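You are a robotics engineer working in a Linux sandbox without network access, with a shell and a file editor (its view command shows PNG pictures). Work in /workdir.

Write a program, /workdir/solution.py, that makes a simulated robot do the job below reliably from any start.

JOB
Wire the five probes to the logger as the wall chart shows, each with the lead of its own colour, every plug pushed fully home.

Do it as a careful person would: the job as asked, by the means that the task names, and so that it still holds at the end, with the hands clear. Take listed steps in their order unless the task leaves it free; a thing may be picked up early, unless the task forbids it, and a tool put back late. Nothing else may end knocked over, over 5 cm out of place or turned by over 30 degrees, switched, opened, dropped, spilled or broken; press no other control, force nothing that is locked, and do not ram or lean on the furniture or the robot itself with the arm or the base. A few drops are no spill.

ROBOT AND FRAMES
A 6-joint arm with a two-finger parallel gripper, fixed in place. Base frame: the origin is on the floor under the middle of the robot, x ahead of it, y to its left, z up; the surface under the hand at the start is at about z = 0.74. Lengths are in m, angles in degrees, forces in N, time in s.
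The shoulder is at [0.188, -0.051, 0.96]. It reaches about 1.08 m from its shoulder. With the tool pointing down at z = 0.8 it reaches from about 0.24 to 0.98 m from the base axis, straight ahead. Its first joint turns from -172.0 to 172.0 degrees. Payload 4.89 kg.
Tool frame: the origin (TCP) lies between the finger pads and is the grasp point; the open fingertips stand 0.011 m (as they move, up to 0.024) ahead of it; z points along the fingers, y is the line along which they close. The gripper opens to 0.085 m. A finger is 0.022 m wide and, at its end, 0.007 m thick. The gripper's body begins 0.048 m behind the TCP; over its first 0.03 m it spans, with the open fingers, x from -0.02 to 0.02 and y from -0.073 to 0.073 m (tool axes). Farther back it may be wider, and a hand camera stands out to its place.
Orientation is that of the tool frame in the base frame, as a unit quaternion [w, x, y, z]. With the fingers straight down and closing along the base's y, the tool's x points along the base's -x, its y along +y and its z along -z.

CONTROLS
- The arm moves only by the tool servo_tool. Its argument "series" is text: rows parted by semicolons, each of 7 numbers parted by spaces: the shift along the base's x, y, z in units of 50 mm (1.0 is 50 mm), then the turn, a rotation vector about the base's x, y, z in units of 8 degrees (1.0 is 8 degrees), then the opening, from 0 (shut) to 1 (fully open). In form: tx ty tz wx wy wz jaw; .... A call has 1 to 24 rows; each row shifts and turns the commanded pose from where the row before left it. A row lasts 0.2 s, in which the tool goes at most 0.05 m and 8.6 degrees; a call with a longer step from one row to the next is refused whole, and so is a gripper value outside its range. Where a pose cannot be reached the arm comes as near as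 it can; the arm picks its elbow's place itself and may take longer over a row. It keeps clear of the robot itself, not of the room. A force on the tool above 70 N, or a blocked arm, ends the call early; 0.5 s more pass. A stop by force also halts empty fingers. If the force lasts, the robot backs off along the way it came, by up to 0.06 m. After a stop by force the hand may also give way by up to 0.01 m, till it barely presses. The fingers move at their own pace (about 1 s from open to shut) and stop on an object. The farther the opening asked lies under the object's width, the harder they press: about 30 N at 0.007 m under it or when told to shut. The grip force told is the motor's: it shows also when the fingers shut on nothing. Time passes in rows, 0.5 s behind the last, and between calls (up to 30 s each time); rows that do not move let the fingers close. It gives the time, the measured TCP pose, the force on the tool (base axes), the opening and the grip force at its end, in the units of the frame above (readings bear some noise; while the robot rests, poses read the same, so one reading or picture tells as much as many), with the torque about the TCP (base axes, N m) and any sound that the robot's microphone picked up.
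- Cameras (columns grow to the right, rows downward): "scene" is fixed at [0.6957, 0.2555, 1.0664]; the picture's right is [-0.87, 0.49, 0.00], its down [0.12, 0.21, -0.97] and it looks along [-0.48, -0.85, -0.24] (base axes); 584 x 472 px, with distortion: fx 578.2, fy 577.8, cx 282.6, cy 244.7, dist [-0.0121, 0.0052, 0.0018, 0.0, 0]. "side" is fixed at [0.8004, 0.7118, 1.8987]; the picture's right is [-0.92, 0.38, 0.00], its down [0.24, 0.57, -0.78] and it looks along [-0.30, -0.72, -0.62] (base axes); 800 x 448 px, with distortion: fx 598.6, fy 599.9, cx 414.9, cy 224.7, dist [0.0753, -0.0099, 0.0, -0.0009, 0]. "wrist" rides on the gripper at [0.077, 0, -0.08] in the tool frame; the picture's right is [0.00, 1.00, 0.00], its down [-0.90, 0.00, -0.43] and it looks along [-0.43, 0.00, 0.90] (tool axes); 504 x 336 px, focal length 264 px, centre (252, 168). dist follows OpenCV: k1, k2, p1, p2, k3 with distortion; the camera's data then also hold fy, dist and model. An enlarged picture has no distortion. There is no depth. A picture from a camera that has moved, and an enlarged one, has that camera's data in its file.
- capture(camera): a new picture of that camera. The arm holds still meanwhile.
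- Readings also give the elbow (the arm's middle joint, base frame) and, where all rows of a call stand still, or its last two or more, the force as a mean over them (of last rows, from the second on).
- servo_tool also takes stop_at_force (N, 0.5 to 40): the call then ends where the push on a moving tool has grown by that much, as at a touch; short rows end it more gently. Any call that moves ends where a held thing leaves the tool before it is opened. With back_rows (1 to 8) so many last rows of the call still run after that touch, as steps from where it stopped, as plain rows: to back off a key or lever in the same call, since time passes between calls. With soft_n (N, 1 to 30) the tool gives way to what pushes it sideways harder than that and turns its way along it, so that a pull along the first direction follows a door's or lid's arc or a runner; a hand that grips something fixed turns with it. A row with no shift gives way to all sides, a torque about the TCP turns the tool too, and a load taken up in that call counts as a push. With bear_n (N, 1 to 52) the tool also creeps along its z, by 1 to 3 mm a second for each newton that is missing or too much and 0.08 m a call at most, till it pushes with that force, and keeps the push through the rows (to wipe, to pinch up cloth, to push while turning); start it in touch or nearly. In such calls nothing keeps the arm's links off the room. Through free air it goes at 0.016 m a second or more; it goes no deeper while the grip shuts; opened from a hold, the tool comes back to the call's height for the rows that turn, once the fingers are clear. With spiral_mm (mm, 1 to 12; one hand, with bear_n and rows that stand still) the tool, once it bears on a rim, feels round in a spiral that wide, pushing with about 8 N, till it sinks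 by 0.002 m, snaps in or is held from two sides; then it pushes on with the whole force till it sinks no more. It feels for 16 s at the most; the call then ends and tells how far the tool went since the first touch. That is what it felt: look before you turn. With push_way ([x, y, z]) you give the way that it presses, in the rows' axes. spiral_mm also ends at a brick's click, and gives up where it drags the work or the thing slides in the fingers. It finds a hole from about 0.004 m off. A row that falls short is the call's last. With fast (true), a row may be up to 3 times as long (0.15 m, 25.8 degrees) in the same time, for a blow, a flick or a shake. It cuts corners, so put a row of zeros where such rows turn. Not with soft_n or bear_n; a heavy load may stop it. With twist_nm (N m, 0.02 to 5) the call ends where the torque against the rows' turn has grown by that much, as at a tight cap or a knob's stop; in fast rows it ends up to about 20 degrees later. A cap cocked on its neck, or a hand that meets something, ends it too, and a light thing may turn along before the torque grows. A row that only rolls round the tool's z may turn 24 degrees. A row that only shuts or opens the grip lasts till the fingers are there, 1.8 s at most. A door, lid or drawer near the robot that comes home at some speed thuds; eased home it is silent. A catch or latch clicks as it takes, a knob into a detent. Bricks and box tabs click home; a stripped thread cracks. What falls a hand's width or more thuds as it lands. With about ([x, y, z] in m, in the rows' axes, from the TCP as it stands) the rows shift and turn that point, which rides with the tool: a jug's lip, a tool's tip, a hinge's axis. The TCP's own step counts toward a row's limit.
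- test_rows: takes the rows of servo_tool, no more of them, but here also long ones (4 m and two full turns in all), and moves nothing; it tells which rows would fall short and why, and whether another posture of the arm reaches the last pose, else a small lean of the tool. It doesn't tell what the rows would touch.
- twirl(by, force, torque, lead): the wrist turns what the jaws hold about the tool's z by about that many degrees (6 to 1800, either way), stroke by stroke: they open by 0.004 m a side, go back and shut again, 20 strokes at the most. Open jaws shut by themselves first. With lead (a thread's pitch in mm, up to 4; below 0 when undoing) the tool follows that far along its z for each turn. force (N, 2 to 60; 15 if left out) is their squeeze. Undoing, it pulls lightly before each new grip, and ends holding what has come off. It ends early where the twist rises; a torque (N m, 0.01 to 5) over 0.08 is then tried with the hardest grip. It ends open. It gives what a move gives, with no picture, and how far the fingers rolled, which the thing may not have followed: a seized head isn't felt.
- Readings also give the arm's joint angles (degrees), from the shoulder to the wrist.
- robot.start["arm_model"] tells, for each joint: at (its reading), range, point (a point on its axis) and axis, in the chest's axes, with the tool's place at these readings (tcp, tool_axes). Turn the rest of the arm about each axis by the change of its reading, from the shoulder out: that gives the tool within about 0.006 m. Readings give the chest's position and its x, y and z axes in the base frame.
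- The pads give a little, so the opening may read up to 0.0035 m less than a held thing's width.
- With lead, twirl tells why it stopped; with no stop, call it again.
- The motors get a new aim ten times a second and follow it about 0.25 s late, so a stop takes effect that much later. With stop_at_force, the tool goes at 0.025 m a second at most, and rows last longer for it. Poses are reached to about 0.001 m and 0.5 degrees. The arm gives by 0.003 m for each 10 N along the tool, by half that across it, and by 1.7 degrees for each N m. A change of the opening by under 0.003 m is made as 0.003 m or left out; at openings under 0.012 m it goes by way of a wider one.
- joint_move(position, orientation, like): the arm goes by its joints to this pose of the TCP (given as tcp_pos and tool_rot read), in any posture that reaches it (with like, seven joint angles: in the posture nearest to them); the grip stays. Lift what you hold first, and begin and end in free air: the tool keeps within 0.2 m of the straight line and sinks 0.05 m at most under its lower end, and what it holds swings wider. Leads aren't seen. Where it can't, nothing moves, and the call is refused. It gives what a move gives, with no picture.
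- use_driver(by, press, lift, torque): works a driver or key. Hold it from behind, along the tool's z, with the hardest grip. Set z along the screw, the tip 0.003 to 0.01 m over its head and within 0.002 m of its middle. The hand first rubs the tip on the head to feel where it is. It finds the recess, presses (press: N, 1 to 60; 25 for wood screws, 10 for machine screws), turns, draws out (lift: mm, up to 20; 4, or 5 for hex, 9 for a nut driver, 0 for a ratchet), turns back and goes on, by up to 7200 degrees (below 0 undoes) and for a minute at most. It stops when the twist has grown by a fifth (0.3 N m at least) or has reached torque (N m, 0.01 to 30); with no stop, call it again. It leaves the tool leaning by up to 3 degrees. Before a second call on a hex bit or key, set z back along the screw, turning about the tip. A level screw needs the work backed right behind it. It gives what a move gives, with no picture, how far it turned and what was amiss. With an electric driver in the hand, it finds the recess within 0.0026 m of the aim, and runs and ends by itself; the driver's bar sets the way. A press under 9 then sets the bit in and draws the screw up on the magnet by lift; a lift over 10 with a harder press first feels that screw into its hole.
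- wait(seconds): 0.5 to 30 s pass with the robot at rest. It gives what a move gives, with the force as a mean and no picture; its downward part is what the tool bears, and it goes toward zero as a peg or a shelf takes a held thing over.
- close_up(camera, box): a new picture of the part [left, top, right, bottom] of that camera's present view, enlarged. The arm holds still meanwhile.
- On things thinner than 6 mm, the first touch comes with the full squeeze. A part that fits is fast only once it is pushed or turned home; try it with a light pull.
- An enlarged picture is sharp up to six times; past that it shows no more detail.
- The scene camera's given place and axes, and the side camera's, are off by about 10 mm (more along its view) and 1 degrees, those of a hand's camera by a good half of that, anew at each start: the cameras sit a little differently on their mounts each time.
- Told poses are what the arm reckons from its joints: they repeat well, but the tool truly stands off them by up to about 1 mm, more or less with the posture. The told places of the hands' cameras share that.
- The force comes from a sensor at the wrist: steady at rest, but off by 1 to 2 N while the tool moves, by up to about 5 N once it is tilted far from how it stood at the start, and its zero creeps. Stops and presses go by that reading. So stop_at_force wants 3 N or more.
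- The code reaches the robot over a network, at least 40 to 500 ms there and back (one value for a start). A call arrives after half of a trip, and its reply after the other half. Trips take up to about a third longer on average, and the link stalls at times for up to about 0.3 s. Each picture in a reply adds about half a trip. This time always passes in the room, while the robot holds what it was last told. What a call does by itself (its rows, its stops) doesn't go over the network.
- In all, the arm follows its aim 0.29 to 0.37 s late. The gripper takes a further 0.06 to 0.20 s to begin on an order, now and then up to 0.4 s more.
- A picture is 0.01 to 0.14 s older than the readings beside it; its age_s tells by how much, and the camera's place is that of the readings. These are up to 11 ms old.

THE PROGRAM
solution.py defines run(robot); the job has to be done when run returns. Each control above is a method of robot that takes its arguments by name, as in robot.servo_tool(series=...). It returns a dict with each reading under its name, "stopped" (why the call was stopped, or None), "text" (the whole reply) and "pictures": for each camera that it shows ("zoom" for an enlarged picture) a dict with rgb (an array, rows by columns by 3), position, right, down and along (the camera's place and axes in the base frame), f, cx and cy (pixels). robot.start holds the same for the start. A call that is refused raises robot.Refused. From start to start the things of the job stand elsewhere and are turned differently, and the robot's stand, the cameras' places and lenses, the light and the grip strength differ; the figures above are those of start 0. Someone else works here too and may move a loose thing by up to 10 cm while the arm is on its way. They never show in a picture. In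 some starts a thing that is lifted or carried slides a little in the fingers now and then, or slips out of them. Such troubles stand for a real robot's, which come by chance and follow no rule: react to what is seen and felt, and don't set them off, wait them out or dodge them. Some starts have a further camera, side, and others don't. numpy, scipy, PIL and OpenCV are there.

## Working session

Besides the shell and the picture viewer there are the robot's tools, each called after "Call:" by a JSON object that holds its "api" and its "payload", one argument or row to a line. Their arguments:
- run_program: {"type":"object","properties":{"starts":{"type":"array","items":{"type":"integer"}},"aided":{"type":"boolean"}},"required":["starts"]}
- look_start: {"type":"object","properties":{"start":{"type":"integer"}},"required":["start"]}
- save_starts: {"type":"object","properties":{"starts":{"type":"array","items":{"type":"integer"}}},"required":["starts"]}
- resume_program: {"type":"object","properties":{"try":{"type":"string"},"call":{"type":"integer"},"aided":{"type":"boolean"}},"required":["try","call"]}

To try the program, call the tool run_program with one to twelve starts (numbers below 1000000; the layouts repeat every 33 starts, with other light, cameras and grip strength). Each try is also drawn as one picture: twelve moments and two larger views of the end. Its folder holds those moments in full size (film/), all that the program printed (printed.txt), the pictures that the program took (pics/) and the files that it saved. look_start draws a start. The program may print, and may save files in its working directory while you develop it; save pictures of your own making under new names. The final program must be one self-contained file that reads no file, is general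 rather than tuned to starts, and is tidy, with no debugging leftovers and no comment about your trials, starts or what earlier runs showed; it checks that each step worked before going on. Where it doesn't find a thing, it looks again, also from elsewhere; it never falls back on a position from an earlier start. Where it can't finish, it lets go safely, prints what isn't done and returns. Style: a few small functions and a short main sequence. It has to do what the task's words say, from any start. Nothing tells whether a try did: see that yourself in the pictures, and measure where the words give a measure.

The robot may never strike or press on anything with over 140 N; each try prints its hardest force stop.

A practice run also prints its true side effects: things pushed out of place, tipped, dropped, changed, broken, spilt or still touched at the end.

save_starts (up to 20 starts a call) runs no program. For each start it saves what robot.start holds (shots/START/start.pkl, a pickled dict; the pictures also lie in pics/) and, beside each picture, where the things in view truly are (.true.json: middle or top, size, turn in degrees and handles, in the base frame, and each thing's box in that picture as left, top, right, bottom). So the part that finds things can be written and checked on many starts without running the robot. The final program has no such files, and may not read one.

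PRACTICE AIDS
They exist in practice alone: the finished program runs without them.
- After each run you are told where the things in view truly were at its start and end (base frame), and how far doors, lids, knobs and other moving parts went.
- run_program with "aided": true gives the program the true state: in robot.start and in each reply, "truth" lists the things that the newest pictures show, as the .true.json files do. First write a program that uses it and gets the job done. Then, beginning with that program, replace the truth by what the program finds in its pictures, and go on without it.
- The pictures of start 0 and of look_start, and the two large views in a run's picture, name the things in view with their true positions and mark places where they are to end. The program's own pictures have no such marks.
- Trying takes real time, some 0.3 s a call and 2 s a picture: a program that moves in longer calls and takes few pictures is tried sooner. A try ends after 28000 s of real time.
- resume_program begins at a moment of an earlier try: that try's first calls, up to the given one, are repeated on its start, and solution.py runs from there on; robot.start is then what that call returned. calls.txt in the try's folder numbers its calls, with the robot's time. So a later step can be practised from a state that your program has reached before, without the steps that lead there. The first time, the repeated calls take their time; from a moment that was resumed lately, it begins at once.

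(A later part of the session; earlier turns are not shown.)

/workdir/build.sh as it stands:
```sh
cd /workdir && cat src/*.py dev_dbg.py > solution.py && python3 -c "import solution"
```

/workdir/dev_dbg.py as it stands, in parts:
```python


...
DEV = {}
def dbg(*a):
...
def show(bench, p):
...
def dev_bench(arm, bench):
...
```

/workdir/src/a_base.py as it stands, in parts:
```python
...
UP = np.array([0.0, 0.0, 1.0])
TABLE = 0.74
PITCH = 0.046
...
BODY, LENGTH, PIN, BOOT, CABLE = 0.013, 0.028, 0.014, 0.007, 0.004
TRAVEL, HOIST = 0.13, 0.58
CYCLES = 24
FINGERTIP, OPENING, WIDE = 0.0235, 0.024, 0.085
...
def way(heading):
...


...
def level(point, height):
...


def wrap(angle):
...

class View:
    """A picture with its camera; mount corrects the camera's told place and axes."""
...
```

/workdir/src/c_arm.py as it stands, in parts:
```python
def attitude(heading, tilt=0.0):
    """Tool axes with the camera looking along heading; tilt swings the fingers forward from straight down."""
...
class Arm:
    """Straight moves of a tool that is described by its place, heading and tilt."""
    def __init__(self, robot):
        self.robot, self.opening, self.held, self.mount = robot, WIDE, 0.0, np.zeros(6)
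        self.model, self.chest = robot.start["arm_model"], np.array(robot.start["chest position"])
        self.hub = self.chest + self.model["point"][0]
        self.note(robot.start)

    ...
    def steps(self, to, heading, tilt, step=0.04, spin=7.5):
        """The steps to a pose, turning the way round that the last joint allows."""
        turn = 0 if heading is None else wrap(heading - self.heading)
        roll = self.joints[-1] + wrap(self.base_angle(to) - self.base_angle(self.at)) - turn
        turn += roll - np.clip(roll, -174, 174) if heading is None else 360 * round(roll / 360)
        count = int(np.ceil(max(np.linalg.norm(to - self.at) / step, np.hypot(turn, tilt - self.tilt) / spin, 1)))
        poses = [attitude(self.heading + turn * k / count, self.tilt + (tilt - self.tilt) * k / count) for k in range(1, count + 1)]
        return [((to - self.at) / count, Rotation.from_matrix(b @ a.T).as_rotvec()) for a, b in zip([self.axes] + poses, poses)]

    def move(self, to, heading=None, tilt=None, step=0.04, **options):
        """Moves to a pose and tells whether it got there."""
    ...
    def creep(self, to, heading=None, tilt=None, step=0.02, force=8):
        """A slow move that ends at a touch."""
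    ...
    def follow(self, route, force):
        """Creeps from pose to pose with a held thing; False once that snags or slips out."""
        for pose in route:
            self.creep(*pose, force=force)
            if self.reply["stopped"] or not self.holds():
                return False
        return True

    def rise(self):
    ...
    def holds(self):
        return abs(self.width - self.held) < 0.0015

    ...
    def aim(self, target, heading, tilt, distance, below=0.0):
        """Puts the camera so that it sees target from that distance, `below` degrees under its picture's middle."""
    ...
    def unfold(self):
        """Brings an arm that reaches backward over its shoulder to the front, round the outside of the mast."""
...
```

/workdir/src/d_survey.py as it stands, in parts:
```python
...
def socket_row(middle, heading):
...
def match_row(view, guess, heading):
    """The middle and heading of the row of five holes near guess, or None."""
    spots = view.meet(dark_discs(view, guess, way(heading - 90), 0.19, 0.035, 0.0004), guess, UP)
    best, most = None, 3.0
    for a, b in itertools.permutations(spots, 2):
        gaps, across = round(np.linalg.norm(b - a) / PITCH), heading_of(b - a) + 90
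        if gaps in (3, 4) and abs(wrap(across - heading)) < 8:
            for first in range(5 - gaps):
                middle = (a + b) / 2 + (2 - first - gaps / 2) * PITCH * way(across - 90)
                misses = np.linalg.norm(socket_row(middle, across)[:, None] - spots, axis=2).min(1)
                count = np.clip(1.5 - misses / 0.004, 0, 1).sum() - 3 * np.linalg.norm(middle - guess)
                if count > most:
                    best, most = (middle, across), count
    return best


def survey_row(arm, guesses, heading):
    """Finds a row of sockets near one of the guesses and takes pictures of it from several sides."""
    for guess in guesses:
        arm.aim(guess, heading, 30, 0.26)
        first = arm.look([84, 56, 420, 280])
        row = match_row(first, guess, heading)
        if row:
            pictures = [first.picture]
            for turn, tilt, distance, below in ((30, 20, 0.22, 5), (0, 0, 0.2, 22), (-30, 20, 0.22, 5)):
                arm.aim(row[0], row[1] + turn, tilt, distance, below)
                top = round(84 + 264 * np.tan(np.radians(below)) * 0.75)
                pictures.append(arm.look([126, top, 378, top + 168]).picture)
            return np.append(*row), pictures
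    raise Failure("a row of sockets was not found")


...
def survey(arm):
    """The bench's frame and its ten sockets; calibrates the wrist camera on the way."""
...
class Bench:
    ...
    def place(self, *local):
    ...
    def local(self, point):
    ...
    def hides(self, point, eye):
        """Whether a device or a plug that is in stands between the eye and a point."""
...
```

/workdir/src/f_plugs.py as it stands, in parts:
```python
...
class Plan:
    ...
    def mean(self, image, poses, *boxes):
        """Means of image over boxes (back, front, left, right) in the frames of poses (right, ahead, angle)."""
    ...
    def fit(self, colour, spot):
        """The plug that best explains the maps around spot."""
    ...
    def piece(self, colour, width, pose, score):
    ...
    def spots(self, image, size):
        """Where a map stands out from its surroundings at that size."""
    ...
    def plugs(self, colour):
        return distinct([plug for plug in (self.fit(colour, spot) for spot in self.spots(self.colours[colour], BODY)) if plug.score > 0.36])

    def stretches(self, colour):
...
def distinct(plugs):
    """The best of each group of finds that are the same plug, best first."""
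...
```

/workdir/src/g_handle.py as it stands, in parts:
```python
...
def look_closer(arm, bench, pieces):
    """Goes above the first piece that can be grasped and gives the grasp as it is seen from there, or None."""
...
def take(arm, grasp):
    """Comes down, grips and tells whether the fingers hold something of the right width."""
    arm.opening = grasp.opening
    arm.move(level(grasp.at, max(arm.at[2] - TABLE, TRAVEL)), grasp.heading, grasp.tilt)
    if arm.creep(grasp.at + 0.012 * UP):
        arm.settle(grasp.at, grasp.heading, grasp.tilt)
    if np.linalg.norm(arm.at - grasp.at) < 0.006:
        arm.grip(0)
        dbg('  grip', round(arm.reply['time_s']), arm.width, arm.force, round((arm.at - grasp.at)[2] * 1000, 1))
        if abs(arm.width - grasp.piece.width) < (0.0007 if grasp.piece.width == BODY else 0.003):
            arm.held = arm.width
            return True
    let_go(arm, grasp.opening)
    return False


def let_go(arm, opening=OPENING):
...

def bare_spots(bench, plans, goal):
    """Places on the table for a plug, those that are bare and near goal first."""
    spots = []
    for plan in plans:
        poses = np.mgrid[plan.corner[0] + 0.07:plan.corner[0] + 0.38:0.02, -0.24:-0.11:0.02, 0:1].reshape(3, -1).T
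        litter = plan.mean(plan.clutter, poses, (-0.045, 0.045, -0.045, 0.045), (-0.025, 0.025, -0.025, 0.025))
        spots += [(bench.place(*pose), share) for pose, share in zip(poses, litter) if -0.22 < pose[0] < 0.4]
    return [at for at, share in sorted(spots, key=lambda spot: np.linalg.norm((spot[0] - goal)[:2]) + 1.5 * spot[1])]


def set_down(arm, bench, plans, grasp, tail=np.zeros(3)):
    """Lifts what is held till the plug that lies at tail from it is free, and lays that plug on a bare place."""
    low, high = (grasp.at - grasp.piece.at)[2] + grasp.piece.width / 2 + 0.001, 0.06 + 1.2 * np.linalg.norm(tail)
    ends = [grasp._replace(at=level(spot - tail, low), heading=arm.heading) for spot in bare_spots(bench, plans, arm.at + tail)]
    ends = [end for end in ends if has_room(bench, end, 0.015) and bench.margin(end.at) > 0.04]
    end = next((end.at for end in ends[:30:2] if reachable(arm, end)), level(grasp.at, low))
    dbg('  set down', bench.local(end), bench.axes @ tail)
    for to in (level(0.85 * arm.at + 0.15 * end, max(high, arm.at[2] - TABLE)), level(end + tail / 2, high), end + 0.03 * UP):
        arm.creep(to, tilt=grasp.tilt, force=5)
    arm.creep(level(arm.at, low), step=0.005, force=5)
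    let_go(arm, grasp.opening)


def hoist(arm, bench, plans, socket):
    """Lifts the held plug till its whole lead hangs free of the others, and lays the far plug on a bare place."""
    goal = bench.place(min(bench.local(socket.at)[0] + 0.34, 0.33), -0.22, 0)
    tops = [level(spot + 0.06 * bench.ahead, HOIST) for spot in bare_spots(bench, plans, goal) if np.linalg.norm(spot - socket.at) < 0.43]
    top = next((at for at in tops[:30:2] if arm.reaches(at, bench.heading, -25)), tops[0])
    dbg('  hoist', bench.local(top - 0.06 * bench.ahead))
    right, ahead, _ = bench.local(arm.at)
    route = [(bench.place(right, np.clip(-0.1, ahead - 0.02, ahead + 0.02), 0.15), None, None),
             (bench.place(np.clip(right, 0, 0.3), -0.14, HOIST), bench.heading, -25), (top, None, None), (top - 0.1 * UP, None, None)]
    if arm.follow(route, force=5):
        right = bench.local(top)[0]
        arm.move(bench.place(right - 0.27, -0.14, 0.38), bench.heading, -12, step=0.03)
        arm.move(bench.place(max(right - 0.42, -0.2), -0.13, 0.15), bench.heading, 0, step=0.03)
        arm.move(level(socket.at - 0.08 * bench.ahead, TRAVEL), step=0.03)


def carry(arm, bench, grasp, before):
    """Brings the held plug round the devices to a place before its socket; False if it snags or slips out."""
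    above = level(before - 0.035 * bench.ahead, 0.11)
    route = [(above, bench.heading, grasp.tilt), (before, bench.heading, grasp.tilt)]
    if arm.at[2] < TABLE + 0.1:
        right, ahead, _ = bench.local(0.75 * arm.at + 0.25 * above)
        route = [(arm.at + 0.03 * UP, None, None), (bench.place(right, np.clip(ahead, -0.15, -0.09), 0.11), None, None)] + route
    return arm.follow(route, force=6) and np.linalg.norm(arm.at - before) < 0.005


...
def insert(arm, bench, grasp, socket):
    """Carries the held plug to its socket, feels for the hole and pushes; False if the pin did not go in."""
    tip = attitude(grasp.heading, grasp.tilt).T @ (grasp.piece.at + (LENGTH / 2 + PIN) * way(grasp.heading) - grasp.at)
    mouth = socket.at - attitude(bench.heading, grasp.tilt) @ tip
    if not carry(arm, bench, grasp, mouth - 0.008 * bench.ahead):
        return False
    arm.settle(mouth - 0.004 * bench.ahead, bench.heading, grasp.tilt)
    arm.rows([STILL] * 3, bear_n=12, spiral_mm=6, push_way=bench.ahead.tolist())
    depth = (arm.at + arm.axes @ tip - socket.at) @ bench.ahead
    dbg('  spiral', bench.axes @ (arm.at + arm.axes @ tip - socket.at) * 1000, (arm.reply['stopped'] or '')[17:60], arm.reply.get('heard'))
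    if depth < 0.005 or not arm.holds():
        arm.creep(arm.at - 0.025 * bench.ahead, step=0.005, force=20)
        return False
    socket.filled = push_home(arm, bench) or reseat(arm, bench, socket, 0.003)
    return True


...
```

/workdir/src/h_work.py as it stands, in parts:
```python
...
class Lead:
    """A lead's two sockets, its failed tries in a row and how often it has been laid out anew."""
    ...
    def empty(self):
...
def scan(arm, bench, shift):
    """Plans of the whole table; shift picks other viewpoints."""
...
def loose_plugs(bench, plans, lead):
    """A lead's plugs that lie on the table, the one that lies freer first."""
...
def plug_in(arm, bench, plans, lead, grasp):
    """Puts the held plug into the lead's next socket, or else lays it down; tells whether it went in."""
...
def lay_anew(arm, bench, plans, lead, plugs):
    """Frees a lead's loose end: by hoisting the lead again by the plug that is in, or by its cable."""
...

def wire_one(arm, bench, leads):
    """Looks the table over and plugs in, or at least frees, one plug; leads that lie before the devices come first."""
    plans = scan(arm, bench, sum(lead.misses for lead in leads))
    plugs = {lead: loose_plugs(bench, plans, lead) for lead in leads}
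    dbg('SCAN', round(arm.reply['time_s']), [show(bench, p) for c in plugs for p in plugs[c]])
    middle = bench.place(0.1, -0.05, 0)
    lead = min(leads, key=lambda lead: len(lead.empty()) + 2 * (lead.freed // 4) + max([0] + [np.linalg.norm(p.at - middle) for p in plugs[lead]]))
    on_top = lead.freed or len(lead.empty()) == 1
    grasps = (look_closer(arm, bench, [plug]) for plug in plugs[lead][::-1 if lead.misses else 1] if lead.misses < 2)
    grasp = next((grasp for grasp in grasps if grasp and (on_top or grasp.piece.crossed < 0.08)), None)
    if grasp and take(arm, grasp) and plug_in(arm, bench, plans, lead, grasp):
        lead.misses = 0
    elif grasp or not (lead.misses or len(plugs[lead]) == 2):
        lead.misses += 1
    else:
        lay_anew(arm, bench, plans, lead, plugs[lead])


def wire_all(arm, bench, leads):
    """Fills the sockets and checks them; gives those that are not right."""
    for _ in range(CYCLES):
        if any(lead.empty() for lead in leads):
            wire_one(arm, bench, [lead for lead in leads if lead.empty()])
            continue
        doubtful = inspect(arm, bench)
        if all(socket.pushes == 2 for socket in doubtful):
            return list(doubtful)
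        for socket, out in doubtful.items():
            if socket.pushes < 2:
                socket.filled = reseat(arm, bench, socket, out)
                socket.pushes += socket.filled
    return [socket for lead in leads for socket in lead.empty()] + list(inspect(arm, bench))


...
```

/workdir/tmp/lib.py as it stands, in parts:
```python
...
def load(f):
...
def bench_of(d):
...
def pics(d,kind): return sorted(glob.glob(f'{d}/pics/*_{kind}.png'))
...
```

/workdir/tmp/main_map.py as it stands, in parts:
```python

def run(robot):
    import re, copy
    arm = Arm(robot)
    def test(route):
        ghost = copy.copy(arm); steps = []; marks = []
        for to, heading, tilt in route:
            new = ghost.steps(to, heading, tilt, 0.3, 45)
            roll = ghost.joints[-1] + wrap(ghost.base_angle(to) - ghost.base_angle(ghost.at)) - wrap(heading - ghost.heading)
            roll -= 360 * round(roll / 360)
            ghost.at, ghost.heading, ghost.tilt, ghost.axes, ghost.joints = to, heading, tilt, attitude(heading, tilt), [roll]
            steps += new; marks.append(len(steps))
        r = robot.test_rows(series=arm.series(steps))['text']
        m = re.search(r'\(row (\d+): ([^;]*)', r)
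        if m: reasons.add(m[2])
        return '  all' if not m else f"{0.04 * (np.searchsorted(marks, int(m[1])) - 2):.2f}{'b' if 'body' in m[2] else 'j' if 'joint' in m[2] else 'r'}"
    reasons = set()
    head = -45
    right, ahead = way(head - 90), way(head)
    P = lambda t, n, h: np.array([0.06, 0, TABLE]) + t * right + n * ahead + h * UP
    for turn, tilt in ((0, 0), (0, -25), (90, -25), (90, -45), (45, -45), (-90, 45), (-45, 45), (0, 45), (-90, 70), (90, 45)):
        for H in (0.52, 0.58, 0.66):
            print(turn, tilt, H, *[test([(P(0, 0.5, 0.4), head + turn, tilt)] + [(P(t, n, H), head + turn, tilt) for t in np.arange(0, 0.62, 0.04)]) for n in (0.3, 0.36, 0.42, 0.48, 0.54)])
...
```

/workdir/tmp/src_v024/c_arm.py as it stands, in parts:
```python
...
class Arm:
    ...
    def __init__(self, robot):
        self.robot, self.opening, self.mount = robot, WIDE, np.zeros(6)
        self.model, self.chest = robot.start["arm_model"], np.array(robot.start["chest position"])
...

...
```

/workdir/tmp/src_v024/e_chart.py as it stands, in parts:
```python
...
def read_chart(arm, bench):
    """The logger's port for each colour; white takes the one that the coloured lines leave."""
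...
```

Call:
{"api": "run_program", "payload": {
  "starts": [13],
  "aided": true
}}

```text
start 13: the program ran to its end; ended at 21 s after 150 calls; force stops 0; side effects: none; picture: runs/032_start13/film.png
truly, at the start (base frame, m): red lead middle [0.174, -0.614, 0.746]; red plug middle [0.055, -0.731, 0.747], turned 41.0 degrees; red plug middle [0.064, -0.669, 0.747], turned 35.0 degrees; yellow lead middle [0.167, -0.61, 0.744]; yellow plug middle [0.202, -0.445, 0.746], turned 49.0 degrees; yellow plug middle [0.227, -0.506, 0.747], turned -106.0 degrees; blue lead middle [0.53, -0.407, 0.743]; blue plug middle [0.383, -0.325, 0.746], turned 141.0 degrees; blue plug middle [0.443, -0.331, 0.746], turned 110.0 degrees; green lead middle [0.108, -0.674, 0.744]; green plug middle [-0.06, -0.671, 0.746], turned -142.0 degrees; green plug middle [-0.006, -0.637, 0.746], turned -81.0 degrees; white lead middle [0.284, -0.536, 0.743]; white plug middle [0.353, -0.389, 0.746], turned 174.0 degrees; white plug middle [0.367, -0.439, 0.746], turned 47.0 degrees
truly, at the end (base frame, m): red lead middle [0.174, -0.614, 0.746]; red plug middle [0.055, -0.731, 0.747], turned 41.0 degrees; red plug middle [0.064, -0.669, 0.747], turned 35.0 degrees; yellow lead middle [0.167, -0.61, 0.744]; yellow plug middle [0.202, -0.445, 0.746], turned 49.0 degrees; yellow plug middle [0.227, -0.506, 0.747], turned -106.0 degrees; blue lead middle [0.53, -0.407, 0.743]; blue plug middle [0.383, -0.325, 0.746], turned 141.0 degrees; blue plug middle [0.443, -0.331, 0.746], turned 110.0 degrees; green lead middle [0.108, -0.674, 0.744]; green plug middle [-0.06, -0.671, 0.746], turned -142.0 degrees; green plug middle [-0.006, -0.637, 0.746], turned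 -81.0 degrees; white lead middle [0.284, -0.536, 0.743]; white plug middle [0.353, -0.389, 0.746], turned 174.0 degrees; white plug middle [0.367, -0.439, 0.746], turned 47.0 degrees
0 0 0.52 0.04b 0.04b 0.56j 0.52j 0.48j
0 0 0.58 0.04b 0.04b 0.52j 0.44j 0.36j
0 0 0.66 0.04b 0.12b 0.16b 0.28j 0.16j
0 -25 0.52   all 0.56j 0.48j 0.40j 0.28j
0 -25 0.58 0.16b 0.48j 0.40j 0.28j -0.04j
0 -25 0.66 0.16b 0.28j 0.12j -0.04j -0.04j
90 -25 0.52 0.20b 0.56b   all   all   all
90 -25 0.58 0.12b 0.16b   all   all 0.56j
90 -25 0.66 0.12b 0.16b 0.28b 0.52j 0.44j
90 -45 0.52 0.56b   all   all   all   all
90 -45 0.58 0.56b   all   all   all   all
90 -45 0.66 0.20b 0.20b   all   all   all
45 -45 0.52   all   all   all   all 0.52j
45 -45 0.58   all   all   all 0.52j -0.04j
45 -45 0.66 0.32b   all 0.48j -0.04j -0.04j
-90 45 0.52 0.56b   all   all   all   all
-90 45 0.58 0.56b   all   all   all   all
-90 45 0.66 0.20b 0.20b   all   all   all
-45 45 0.52 0.28b 0.28b 0.52b 0.56b   all
-45 45 0.58 0.24b 0.24b 0.52b 0.56b   all
-45 45 0.66 0.20b 0.12b 0.16b 0.20b   all
0 45 0.52 -0.04r 0.16b 0.20b 0.44b 0.48b
0 45 0.58 -0.04r 0.08b 0.08b 0.44b 0.48b
0 45 0.66 -0.04r 0.08b 0.00b 0.04b 0.08b
-90 70 0.52 -0.08b -0.08b -0.08b -0.08b -0.08b
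-90 70 0.58 -0.08b -0.08b -0.08b -0.08b -0.08b
-90 70 0.66 -0.08b -0.08b -0.08b -0.08b -0.08b
90 45 0.52 -0.04b 0.28b 0.36j 0.32j 0.28j
90 45 0.58 -0.04b -0.04b 0.32j 0.24j 0.20j
90 45 0.66 -0.04b -0.04b 0.00b 0.12j 0.04j
{"the arm can't take that pose from this posture", "the arm would meet the robot's body", 'joint 3 at its end (1 is at the shoulder)'}
```

```bash
cd /workdir; cp -r src tmp/src_v028; python3 - <<'E'
import re
def sub(f,a,b):
    s=open(f).read(); assert s.count(a)==1,(f,a,s.count(a)); open(f,'w').write(s.replace(a,b))
A,C,D,F,G,H=[f'src/{n}.py' for n in 'a_base c_arm d_survey f_plugs g_handle h_work'.split()]
sub(A,'CYCLES = 24','CYCLES = 40')
sub(C,'''        count = int(np.ceil(max(np.linalg.norm(to - self.at) / step, np.hypot(turn, tilt - self.tilt) / spin, 1)))
        poses = [attitude(self.heading + turn * k / count, self.tilt + (tilt - self.tilt) * k / count) for k in range(1, count + 1)]
        return [((to - self.at) / count, Rotation.from_matrix(b @ a.T).as_rotvec()) for a, b in zip([self.axes] + poses, poses)]
''','''        lean = Rotation.from_matrix(self.axes @ attitude(self.heading, self.tilt).T).as_rotvec()
        swing = np.hypot(turn, tilt - self.tilt) + np.degrees(np.linalg.norm(lean))
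        count = int(np.ceil(max(np.linalg.norm(to - self.at) / step, swing / spin, 1)))
        poses = [Rotation.from_rotvec(lean * (1 - part)).as_matrix() @ attitude(self.heading + turn * part, self.tilt + (tilt - self.tilt) * part)
                 for part in np.linspace(0, 1, count + 1)]
        return [((to - self.at) / count, Rotation.from_matrix(b @ a.T).as_rotvec()) for a, b in zip(poses, poses[1:])]
''')
sub(C,'self.robot, self.opening, self.held, self.mount = robot, WIDE, 0.0, np.zeros(6)','self.robot, self.opening, self.mount = robot, WIDE, np.zeros(6)')
sub(C,'return abs(self.width - self.held) < 0.0015','return self.opening == 0 and self.width > BODY - 0.002')
sub(D,'''            for first in range(5 - gaps):
                middle = (a + b) / 2 + (2 - first - gaps / 2) * PITCH * way(across - 90)
                misses = np.linalg.norm(socket_row(middle, across)[:, None] - spots, axis=2).min(1)
                count = np.clip(1.5 - misses / 0.004, 0, 1).sum() - 3 * np.linalg.norm(middle - guess)
                if count > most:
                    best, most = (middle, across), count
''','''            for first in range(5 - gaps):
                holes = a + np.arange(-first, 5 - first)[:, None] * (b - a) / gaps
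                middle = view.eye + (holes[2] - view.eye) * gaps * PITCH / np.linalg.norm(b - a)
                misses = np.linalg.norm(holes[:, None] - spots, axis=2).min(1)
                count = np.clip(1.5 - misses / 0.004, 0, 1).sum() - 5 * np.linalg.norm(middle - guess)
                if count > most:
                    best, most = (middle, across), count
''')
sub(D,'''    for guess in guesses:
        arm.aim(guess, heading, 30, 0.26)
''','''    for (turn, tilt, distance), guess in itertools.product(((0, 30, 0.26), (10, 25, 0.22), (-10, 35, 0.3)), guesses):
        arm.aim(guess, heading + turn, tilt, distance)
''')
sub(F,'''        return distinct([plug for plug in (self.fit(colour, spot) for spot in self.spots(self.colours[colour], BODY)) if plug.score > 0.36])
''','''        fits = (self.fit(colour, spot) for spot in self.spots(self.colours[colour], BODY))
        return distinct([p for p in fits if p.score > 0.36 and not self.bench.hides(p.at - 0.02 * way(p.heading), self.view.eye)])
''')
sub(G,'''        if abs(arm.width - grasp.piece.width) < (0.0007 if grasp.piece.width == BODY else 0.003):
            arm.held = arm.width
            return True
''','''        least, most = GRIPS[grasp.piece.width]
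        if least < arm.width < most:
            return True
''')
sub(A,'TRAVEL, HOIST','GRIPS = {BODY: (0.012, 0.0192), BOOT: (0.004, 0.01), CABLE: (0.001, 0.007)}\nTRAVEL, HOIST')
sub(G,'''def bare_spots(bench, plans, goal):''','''def bare_spots(bench, plans, goal, colour):''')
sub(G,'''        litter = plan.mean(plan.clutter, poses, (-0.045, 0.045, -0.045, 0.045), (-0.025, 0.025, -0.025, 0.025))
''','''        others = plan.clutter * (1 - cv2.dilate(plan.cables[colour], np.ones((5, 5))))
        litter = plan.mean(others, poses, (-0.05, 0.05, -0.05, 0.05), (-0.03, 0.03, -0.03, 0.03))
''')
sub(G,'+ 1.5 * spot[1])]','+ 2.5 * spot[1])]')
sub(G,'bare_spots(bench, plans, arm.at + tail)','bare_spots(bench, plans, arm.at + tail, grasp.piece.colour)')
s=open(G).read()
a=s.index('    goal = bench.place(min(bench.local(socket.at)'); b=s.index('def carry')
s=s[:a]+'''    goal = bench.place(min(bench.local(socket.at)[0] + 0.32, 0.3), -0.2, 0)
    spot = next(spot for spot in bare_spots(bench, plans, goal, socket.colour) if np.linalg.norm(spot - socket.at) < 0.41)
    top, left = level(spot - 0.05 * bench.right, HOIST), bench.heading + 90
    dbg('  hoist', bench.local(spot))
    right, ahead, _ = bench.local(arm.at)
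    route = [(bench.place(right, np.clip(-0.1, ahead - 0.02, ahead + 0.02), 0.15), None, None),
             (bench.place(np.clip(right, -0.12, 0.38), -0.16, 0.33), left, -45),
             (bench.place(np.clip(right, -0.05, 0.28), -0.16, HOIST), left, -45), (top, left, -45), (top - 0.12 * UP, left, -45)]
    if arm.follow(route, force=5):
        right = bench.local(top)[0]
        arm.move(bench.place(right - 0.22, -0.15, 0.36), left, -20, step=0.03)
        dev_twin(arm, bench, socket.colour)
        arm.move(bench.place(max(right - 0.36, -0.2), -0.13, 0.15), left, 0, step=0.03)
        dev_twin(arm, bench, socket.colour)
        arm.move(level(socket.at - 0.08 * bench.ahead, TRAVEL), bench.heading, step=0.03)
        dev_twin(arm, bench, socket.colour)


'''+s[b:]
open(G,'w').write(s)
sub(C,'''            self.creep(*pose, force=force)
''','''            self.creep(*pose, force=force)
            if self.at[2] > TABLE + 0.4: dev_twin(self, DEV['bench'], DEV['colour'])
''')
sub(G,'''    tip = attitude(grasp.heading, grasp.tilt).T @ (grasp.piece.at + (LENGTH / 2 + PIN) * way(grasp.heading) - grasp.at)
''','''    pin = grasp.piece.at + (LENGTH / 2 + PIN) * way(grasp.heading) + max(arm.width - BODY, 0) / 2 * UP
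    tip = attitude(grasp.heading, grasp.tilt).T @ (pin - grasp.at)
''')
s=open(H).read()
a=s.index('def wire_one'); b=s.index('def wire_all')
s=s[:a]+'''def rank(bench, lead, plugs):
    """A half-wired lead comes first, then those that lie before the devices; one that resists waits for the others."""
    waits = lead.freed // 3 + (lead.freed > 0 and lead.misses >= 2)
    return len(lead.empty()) + 2 * waits + max([0] + [np.linalg.norm(plug.at - bench.place(0.1, -0.05, 0)) for plug in plugs])


def wire_one(arm, bench, leads, turn):
    """Looks the table over and plugs in, or at least frees, one plug."""
    plans = scan(arm, bench, turn if any(lead.misses for lead in leads) else 0)
    plugs = {lead: loose_plugs(bench, plans, lead) for lead in leads}
    dbg('SCAN', round(arm.reply['time_s']), [show(bench, p) for c in plugs for p in plugs[c]])
    lead = min(leads, key=lambda lead: rank(bench, lead, plugs[lead]))
    DEV['colour'] = lead.colour
    on_top = lead.freed or len(lead.empty()) == 1
    grasps = (look_closer(arm, bench, [plug]) for plug in plugs[lead][::-1 if lead.misses else 1] if lead.misses < 2)
    grasp = next((grasp for grasp in grasps if grasp and (on_top or grasp.piece.crossed < 0.08)), None)
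    if grasp and take(arm, grasp) and plug_in(arm, bench, plans, lead, grasp):
        for other in leads:
            other.misses = min(other.misses, other is not lead)
    elif grasp or not (lead.misses or len(plugs[lead]) == 2) or lead.freed and lead.misses == 1:
        lead.misses += 1
    else:
        lay_anew(arm, bench, plans, lead, plugs[lead])


'''+s[b:]
s=s.replace('for _ in range(CYCLES):','for turn in range(CYCLES):').replace('if lead.empty()])\n','if lead.empty()], turn)\n')
a=s.index('def run(')
s=s[:a]+'''def give_up(arm):
    """Lowers what the hand holds till it touches, lets go and takes the hand up."""
    if arm.opening == 0 and arm.width > CABLE / 4:
        arm.creep(level(arm.at, 0.03), tilt=0, force=5)
        let_go(arm)
    arm.rise()


def run(robot):
    arm, leads = Arm(robot), []
    try:
        arm.unfold()
        bench = survey(arm)
        dev_bench(arm, bench)
        leads = [Lead(colour, bench, port) for colour, port in read_chart(arm, bench).items()]
        bench.sockets = [socket for lead in leads for socket in lead.sockets]
        undone = wire_all(arm, bench, leads)
    except (Failure, robot.Refused) as trouble:
        print(f"Stopped: {trouble}")
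        give_up(arm)
        undone = [socket for lead in leads for socket in lead.empty()]
        print("Not done: " + (", ".join(socket.name for socket in undone) or "the wiring and its check"))
        return
    print("Not done: " + ", ".join(socket.name for socket in undone) if undone else "All ten plugs are home.")
'''
open(H,'w').write(s)
s=open('dev_dbg.py').read()
s+='''def dev_twin(arm, bench, colour):
    if 'truth' in arm.robot.start:
        r = arm.robot.capture(camera='scene')
        ps = [t for t in r['truth'] if t['name'] == colour + ' plug' and np.linalg.norm(t['centre'] - arm.at) > 0.06]
        dbg('  twin', bench.local(arm.at).round(3), [(bench.local(np.array(t['centre'])).round(3).tolist(), t.get('tilt')) for t in ps])
'''
open('dev_dbg.py','w').write(s)
E
sh build.sh; cd tmp; cat > t19.py <<'E'
from lib import *
for d in sorted(glob.glob('/workdir/runs/0[12]*')):
    if not os.path.exists(d+'/bench.pkl') and '33' not in d: continue
    zs=pics(d,'zoom')
    if len(zs)<1 or not os.path.exists(d+'/pics/000_scene.png'): continue
    try: b,m=bench_of(d)
    except: b=None
    out=[]
    for k,z in enumerate(zs[0:5:4]):
        v=View(load(z))
        if v.f>500: continue
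        true=(b.probes,b.ports)[k][2] if b else np.array([0.42,-0.4236,.801])
        h=b.heading if b else -42
        r=match_row(v,true+np.array([0.008,-0.008,0]),h+2)
        out.append(None if r is None else ((r[0]-true).round(3).tolist(),round(float(wrap(r[1]-h)),1)))
    print(d[14:],out)
E
python3 t19.py
```

```text
012_start18 [([-0.005, -0.001, 0.004], 0.6), ([-0.004, -0.001, 0.004], 0.6)]
012_start2 [([-0.003, 0.001, 0.009], 0.1), ([-0.002, 0.001, 0.009], 0.1)]
012_start21 [([0.008, -0.007, -0.002], -0.5), ([0.008, -0.007, -0.002], -0.4)]
015_start0 [([0.004, -0.011, -0.005], 0.5), ([0.004, -0.011, -0.005], 0.4)]
015_start1 [([-0.002, 0.007, 0.006], 1.0), ([-0.002, 0.007, 0.006], 1.0)]
015_start10 [([-0.007, 0.001, -0.003], 0.2), ([-0.007, 0.001, -0.002], 0.1)]
015_start14 [([0.004, -0.002, -0.0], 0.7), ([0.004, -0.001, -0.001], 0.7)]
015_start3 [([-0.001, 0.002, 0.004], -1.2), ([-0.001, 0.002, 0.004], -1.1)]
015_start4 [([0.008, -0.001, 0.002], 0.3), ([0.008, -0.001, 0.002], 0.3)]
015_start5 [([-0.007, -0.008, -0.001], 0.1), ([-0.006, -0.008, -0.001], 0.1)]
015_start6 [([-0.003, 0.002, 0.003], 1.0), ([-0.003, 0.002, 0.004], 1.1)]
015_start7 [([-0.007, 0.005, 0.006], 0.4), ([-0.007, 0.004, 0.006], 0.4)]
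015_start8 [([0.009, -0.0, -0.007], 0.0), ([0.009, -0.0, -0.007], 0.0)]
015_start9 [([0.014, 0.001, -0.002], 1.0), ([0.014, 0.001, -0.002], 0.9)]
017_start18 [([-0.005, -0.001, 0.004], 0.7), ([-0.005, -0.001, 0.004], 0.6)]
017_start30 [([0.01, -0.001, -0.004], 1.0), ([0.01, -0.0, -0.004], 0.9)]
018_start0 [([0.004, -0.011, -0.005], 0.4), ([0.004, -0.011, -0.005], 0.4)]
018_start13 [([-0.002, 0.005, 0.006], -0.2), ([-0.002, 0.005, 0.006], -0.1)]
018_start21 [([0.008, -0.007, -0.002], -0.4), ([0.008, -0.007, -0.002], -0.4)]
018_start7 [([-0.007, 0.005, 0.006], 0.3), ([-0.007, 0.004, 0.006], 0.3)]
024_start0 [([0.004, -0.011, -0.005], 0.4), ([0.004, -0.011, -0.005], 0.3)]
024_start21 [([0.008, -0.007, -0.002], -0.4), ([0.008, -0.007, -0.002], -0.4)]
024_start5 [([-0.006, -0.008, -0.001], 0.3), ([-0.006, -0.008, -0.001], 0.2)]
024_start7 [([-0.007, 0.005, 0.006], 0.3), ([-0.007, 0.004, 0.007], 0.2)]
027_start0 [([0.004, -0.011, -0.005], 0.4), ([0.004, -0.011, -0.005], 0.3)]
027_start21 [([0.008, -0.007, -0.002], -0.5), ([0.008, -0.006, -0.001], -0.4)]
028_start33 [([-0.006, 0.006, 0.009], -4.1)]
028_start40 [([-0.002, 0.001, -0.004], -0.2), ([-0.003, 0.001, -0.004], -0.1)]
028_start46 [([0.005, 0.003, -0.001], 0.6), ([0.005, 0.003, -0.001], 0.6)]
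```

```bash
cd /workdir; sh build.sh; echo "CYCLES = 2" >> solution.py
```

```text
(no output)
```

Call:
{"api": "run_program", "payload": {
  "starts": [46,12],
  "aided": true
}}

```text
start 46: the program ran to its end; ended at 185 s after 95 calls; force stops 0; side effects: none; picture: runs/033_start46/film.png
truly, at the start (base frame, m): red lead middle [0.174, -0.614, 0.746]; red plug middle [0.055, -0.731, 0.747], turned 41.0 degrees; red plug middle [0.064, -0.669, 0.747], turned 35.0 degrees; yellow lead middle [0.167, -0.61, 0.744]; yellow plug middle [0.202, -0.445, 0.746], turned 49.0 degrees; yellow plug middle [0.227, -0.506, 0.747], turned -106.0 degrees; blue lead middle [0.53, -0.407, 0.743]; blue plug middle [0.383, -0.325, 0.746], turned 141.0 degrees; blue plug middle [0.443, -0.331, 0.746], turned 110.0 degrees; green lead middle [0.108, -0.674, 0.744]; green plug middle [-0.06, -0.671, 0.746], turned -142.0 degrees; green plug middle [-0.006, -0.637, 0.746], turned -81.0 degrees; white lead middle [0.284, -0.536, 0.743]; white plug middle [0.353, -0.389, 0.746], turned 174.0 degrees; white plug middle [0.367, -0.439, 0.746], turned 47.0 degrees; clipboard middle [-0.141, -1.018, 0.749], turned -131.0 degrees
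truly, at the end (base frame, m): red lead middle [0.203, -0.572, 0.746]; red plug middle [0.09, -0.707, 0.746], turned 82.0 degrees; red plug middle [0.112, -0.615, 0.747], turned -167.0 degrees; yellow lead middle [0.252, -0.589, 0.762]; yellow plug middle [0.448, -0.518, 0.801], turned -144.0 degrees; yellow plug middle [0.178, -0.788, 0.774], turned 133.0 degrees; blue lead middle [0.53, -0.407, 0.743]; blue plug middle [0.383, -0.325, 0.746], turned 141.0 degrees; blue plug middle [0.443, -0.331, 0.746], turned 110.0 degrees; green lead middle [0.15, -0.589, 0.747]; green plug middle [0.014, -0.677, 0.747], turned 46.0 degrees; green plug middle [0.036, -0.629, 0.746], turned -161.0 degrees; white lead middle [0.263, -0.519, 0.743]; white plug middle [0.373, -0.377, 0.746], turned 119.0 degrees; white plug middle [0.375, -0.487, 0.746], turned 172.0 degrees
Not done: the red probe, port 2, the blue probe, port 1, the green probe, port 5, the white probe, port 3

start 12: the program ran to its end; ended at 162 s after 97 calls; force stops 0; side effects: none; picture: runs/033_start12/film.png
truly, at the start (base frame, m): red lead middle [0.244, -0.729, 0.743]; red plug middle [0.126, -0.848, 0.746], turned -149.0 degrees; red plug middle [0.136, -0.788, 0.746], turned -138.0 degrees; yellow lead middle [0.076, -0.575, 0.743]; yellow plug middle [0.215, -0.483, 0.746], turned -19.0 degrees; yellow plug middle [0.193, -0.539, 0.746], turned 15.0 degrees; blue lead middle [0.52, -0.397, 0.743]; blue plug middle [0.391, -0.289, 0.746], turned 130.0 degrees; blue plug middle [0.449, -0.307, 0.746], turned 97.0 degrees; green lead middle [0.075, -0.857, 0.743]; green plug middle [-0.055, -0.759, 0.746], turned 155.0 degrees; green plug middle [0.005, -0.751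, 0.746], turned 125.0 degrees; white lead middle [0.323, -0.517, 0.743]; white plug middle [0.425, -0.386, 0.746], turned 62.0 degrees; white plug middle [0.422, -0.446, 0.746], turned 28.0 degrees
truly, at the end (base frame, m): red lead middle [0.244, -0.729, 0.743]; red plug middle [0.126, -0.848, 0.746], turned -149.0 degrees; red plug middle [0.136, -0.788, 0.746], turned -138.0 degrees; yellow lead middle [0.304, -0.638, 0.756]; yellow plug middle [0.213, -0.823, 0.774], turned 75.0 degrees; yellow plug middle [0.484, -0.553, 0.801], turned 103.0 degrees; blue lead middle [0.52, -0.397, 0.743]; blue plug middle [0.391, -0.289, 0.746], turned 130.0 degrees; blue plug middle [0.449, -0.307, 0.746], turned 97.0 degrees; green lead middle [0.075, -0.857, 0.743]; green plug middle [-0.055, -0.759, 0.746], turned 155.0 degrees; green plug middle [0.005, -0.751, 0.746], turned 125.0 degrees; white lead middle [0.323, -0.517, 0.743]; white plug middle [0.425, -0.386, 0.746], turned 53.0 degrees; white plug middle [0.422, -0.446, 0.746], turned 39.0 degrees
Not done: the red probe, port 2, the blue probe, port 1, the green probe, port 5, the white probe, port 3
```

```bash
cd /workdir; for r in runs/033_*; do echo $r; cut -c1-190 $r/dbg.txt; done
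```

```text
runs/033_start12
SCAN 32 ['r(0.364 -0.089 -95 s0.86)', 'r(0.413 -0.054 -94 s0.84 c0.10)', 'y(0.153 -0.227 72 s0.90)', 'y(0.097 -0.251 73 s0.89)', 'b(-0.166 -0.262 167 s0.85)', 'b(-0.194 -0.208 166 s0.84)', '
PICK y(0.153 -0.227 72 s0.90) 0
  closer ['y(0.151 -0.226 73 s0.92)']
  grip 47 0.0133 [ 0.1 -0.3  0.3] -0.4
  hoist [ 0.28 -0.2   0.  ]
  twin [ 0.153 -0.16   0.579] [([0.219, -0.173, 0.114], 3)]
  twin [ 0.23 -0.2   0.58] [([0.268, -0.192, 0.114], 7)]
  twin [ 0.23  -0.199  0.46 ] [([0.304, -0.209, 0.024], 22)]
  twin [ 0.009 -0.15   0.36 ] [([0.29, -0.217, 0.008], 81)]
  twin [-0.129 -0.13   0.149] [([0.288, -0.217, 0.006], 90)]
  twin [-0.046 -0.08   0.13 ] [([0.288, -0.217, 0.006], 90)]
  spiral [-0.2848 11.6151 -0.405 ]  it sank and bears again, or is held from t None
   !move 104 stopped in row 14: the force on the tool changed by as much as was ask [-0.0145  0.0148 -0.0001] [-0.9  3.5  1.9]
  push True -14.5 [-1.8324 -3.1149  1.9   ] -3.3
SCAN 116 ['r(0.364 -0.089 -95 s0.86)', 'r(0.413 -0.054 -95 s0.87 c0.10)', 'y(0.287 -0.220 -91 s0.89)', 'b(-0.166 -0.263 167 s0.86)', 'b(-0.194 -0.209 167 s0.85)', 'g(0.480 -0.243 -169 s0.89)
PICK y(0.287 -0.220 -91 s0.89) 0
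  closer ['y(0.288 -0.219 -90 s0.94)']
  grip 130 0.0129 [-0.3  0.2  0.5] 0.0
  spiral [-0.0873 12.2581  0.5388]  it sank and bears again, or is held from t None
   !move 152 stopped in row 14: the force on the tool changed by as much as was ask [-0.0145  0.0149 -0.0002] [-2.6  4.2  1.6]
  push True -12.9 [-1.122  -4.8105  1.6   ] -3.5
  out the yellow probe 0.0 1.32
  out port 4 0.0 1.28
runs/033_start46
SCAN 40 ['r(0.380 -0.136 -93 s0.84)', 'r(0.334 -0.175 -100 s0.88 c0.06)', 'y(0.079 -0.236 119 s0.91)', 'y(0.105 -0.174 118 s0.89 c0.01)', 'b(-0.174 -0.145 177 s0.88)', 'b(-0.136 -0.193 178 s
PICK y(0.079 -0.236 119 s0.91) 0
  closer ['y(0.079 -0.237 119 s0.96)']
  grip 58 0.0127 [-0.2  0.1 -0.2] 0.6
  hoist [ 0.24 -0.22  0.  ]
  twin [ 0.083 -0.161  0.58 ] [([0.148, -0.162, 0.108], 3)]
  twin [ 0.19 -0.22  0.58] [([0.227, -0.198, 0.108], 7)]
  twin [ 0.191 -0.22   0.46 ] [([0.265, -0.216, 0.022], 31)]
  twin [-0.03  -0.151  0.36 ] [([0.244, -0.22, 0.007], 85)]
  twin [-0.17  -0.129  0.15 ] [([0.241, -0.219, 0.006], 90)]
  twin [-0.046 -0.081  0.13 ] [([0.239, -0.23, 0.006], 90)]
  spiral [ 0.9797 11.7897  0.0727]  it sank and bears again, or is held from t None
   !move 121 stopped in row 15: the force on the tool changed by as much as was ask [-0.0137  0.0137 -0.0008] [-3.5  1.1  1.3]
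  push True -12.9 [ 1.7117 -3.245   1.3   ] -3.5
SCAN 134 ['r(0.338 -0.129 -80 s0.86)', 'r(0.256 -0.184 -129 s0.87 c0.64)', 'y(0.241 -0.210 -96 s0.90 c0.83)', 'b(-0.174 -0.145 177 s0.86)', 'b(-0.136 -0.193 177 s0.84)', 'g(0.367 -0.213 -100
PICK y(0.241 -0.210 -96 s0.90 c0.83) 0
  closer ['y(0.242 -0.209 -95 s0.89 c0.75)']
  grip 149 0.0131 [-0.8 -1.   0.7] 0.3
  spiral [ 0.7617 10.0707  0.1241]  it sank and bears again, or is held from t None
   !move 174 stopped in row 16: the force on the tool changed by as much as was ask [-0.0131  0.0126 -0.0012] [-1.7  0.4 -0.6]
  push True -11.9 [ 0.9259 -1.4808 -0.6   ] -4.4
  out the yellow probe -0.4 1.27
  out port 4 -0.6 1.36
```

```bash
cd /workdir; sh build.sh
```

```text
(no output)
```

Call:
{"api": "run_program", "payload": {
  "starts": [66,37,61]
}}

```text
start 66: the program ran to its end; ended at 850 s after 409 calls; force stops 0; side effects: none; picture: runs/034_start66/film.png
truly, at the start (base frame, m): red lead middle [0.206, -0.447, 0.744]; red plug middle [0.167, -0.609, 0.746], turned 84.0 degrees; red plug middle [0.145, -0.553, 0.747], turned 70.0 degrees; yellow lead middle [0.154, -0.464, 0.751]; yellow plug middle [0.205, -0.329, 0.746], turned -56.0 degrees; yellow plug middle [0.231, -0.384, 0.746], turned -39.0 degrees; blue lead middle [0.545, -0.254, 0.743]; blue plug middle [0.378, -0.243, 0.746], turned 171.0 degrees; blue plug middle [0.429, -0.211, 0.746], turned 143.0 degrees; green lead middle [0.065, -0.732, 0.743]; green plug middle [-0.032, -0.601, 0.746], turned 139.0 degrees; green plug middle [0.027, -0.611, 0.746], turned 109.0 degrees; white lead middle [0.286, -0.439, 0.744]; white plug middle [0.422, -0.348, 0.746], turned 87.0 degrees; white plug middle [0.407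, -0.4, 0.746], turned 99.0 degrees; clipboard middle [-0.141, -0.877, 0.749], turned -131.0 degrees
truly, at the end (base frame, m): red lead middle [0.292, -0.387, 0.758]; red plug middle [0.243, -0.581, 0.774], turned -150.0 degrees; red plug middle [0.481, -0.344, 0.801], turned -135.0 degrees; yellow lead middle [0.259, -0.464, 0.764]; yellow plug middle [0.448, -0.376, 0.801], turned -131.0 degrees; yellow plug middle [0.178, -0.646, 0.774], turned 35.0 degrees; blue lead middle [0.248, -0.394, 0.758]; blue plug middle [0.416, -0.409, 0.801], turned 49.0 degrees; blue plug middle [0.276, -0.549, 0.774], turned 75.0 degrees; green lead middle [0.191, -0.481, 0.761]; green plug middle [0.383, -0.441, 0.801], turned 136.0 degrees; green plug middle [0.146, -0.679, 0.774], turned 36.0 degrees; white lead middle [0.235, -0.452, 0.754]; white plug middle [0.351, -0.474, 0.801], turned 103.0 degrees; white plug middle [0.211, -0.614, 0.774], turned 37.0 degrees
All ten plugs are home.

start 37: the program ran to its end; ended at 1153 s after 565 calls; force stops 0; side effects: none; picture: runs/034_start37/film.png
truly, at the start (base frame, m): red lead middle [0.151, -0.657, 0.744]; red plug middle [0.027, -0.768, 0.746], turned -56.0 degrees; red plug middle [0.04, -0.708, 0.746], turned 24.0 degrees; yellow lead middle [0.164, -0.616, 0.745]; yellow plug middle [0.183, -0.448, 0.747], turned -108.0 degrees; yellow plug middle [0.21, -0.506, 0.747], turned -99.0 degrees; blue lead middle [0.443, -0.366, 0.743]; blue plug middle [0.318, -0.254, 0.746], turned 128.0 degrees; blue plug middle [0.376, -0.272, 0.746], turned 100.0 degrees; green lead middle [-0.055, -0.853, 0.743]; green plug middle [-0.145, -0.713, 0.746], turned 133.0 degrees; green plug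 middle [-0.09, -0.735, 0.746], turned 99.0 degrees; white lead middle [0.206, -0.511, 0.743]; white plug middle [0.323, -0.391, 0.746], turned 85.0 degrees; white plug middle [0.312, -0.451, 0.746], turned 126.0 degrees
truly, at the end (base frame, m): red lead middle [0.231, -0.536, 0.765]; red plug middle [0.171, -0.721, 0.774], turned -127.0 degrees; red plug middle [0.41, -0.485, 0.801], turned 45.0 degrees; yellow lead middle [0.189, -0.616, 0.768]; yellow plug middle [0.377, -0.517, 0.801], turned -126.0 degrees; yellow plug middle [0.107, -0.787, 0.774], turned 45.0 degrees; blue lead middle [0.166, -0.55, 0.767]; blue plug middle [0.345, -0.55, 0.801], turned -126.0 degrees; blue plug middle [0.205, -0.69, 0.774], turned 27.0 degrees; green lead middle [0.169, -0.676, 0.781]; green plug middle [0.075, -0.82, 0.774], turned 40.0 degrees; green plug middle [0.313, -0.583, 0.801], turned 67.0 degrees; white lead middle [0.177, -0.579, 0.77]; white plug middle [0.14, -0.755, 0.774], turned -119.0 degrees; white plug middle [0.28, -0.615, 0.801], turned 14.0 degrees
Not done: port 2

start 61: the program ran to its end; ended at 819 s after 381 calls; force stops 0; side effects: none; picture: runs/034_start61/film.png
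truly, at the start (base frame, m): red lead middle [0.325, -0.592, 0.744]; red plug middle [0.19, -0.687, 0.746], turned 43.0 degrees; red plug middle [0.221, -0.635, 0.746], turned -133.0 degrees; yellow lead middle [0.409, -0.511, 0.744]; yellow plug middle [0.498, -0.371, 0.747], turned -125.0 degrees; yellow plug middle [0.51, -0.438, 0.747], turned -136.0 degrees; blue lead middle [0.687, -0.27, 0.743]; blue plug middle [0.533, -0.204, 0.746], turned 151.0 degrees; blue plug middle [0.592, -0.191, 0.746], turned 124.0 degrees; green lead middle [0.216, -0.863, 0.746]; green plug middle [0.126, -0.75, 0.746], turned 175.0 degrees; green plug middle [0.184, -0.767, 0.746], turned -170.0 degrees; white lead middle [0.448, -0.41, 0.743]; white plug middle [0.48, -0.246, 0.746], turned 36.0 degrees; white plug middle [0.504, -0.302, 0.746], turned -151.0 degrees
truly, at the end (base frame, m): red lead middle [0.394, -0.423, 0.756]; red plug middle [0.587, -0.379, 0.801], turned -127.0 degrees; red plug middle [0.349, -0.617, 0.774], turned 19.0 degrees; yellow lead middle [0.363, -0.487, 0.756]; yellow plug middle [0.554, -0.412, 0.801], turned -78.0 degrees; yellow plug middle [0.284, -0.682, 0.774], turned 38.0 degrees; blue lead middle [0.379, -0.464, 0.76]; blue plug middle [0.382, -0.584, 0.774], turned 38.0 degrees; blue plug middle [0.522, -0.444, 0.801], turned 55.0 degrees; green lead middle [0.307, -0.513, 0.757]; green plug middle [0.489, -0.477, 0.801], turned -10.0 degrees; green plug middle [0.252, -0.714, 0.774], turned -38.0 degrees; white lead middle [0.343, -0.495, 0.761]; white plug middle [0.317, -0.649, 0.774], turned -146.0 degrees; white plug middle [0.457, -0.509, 0.801], turned -147.0 degrees
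All ten plugs are home.
```

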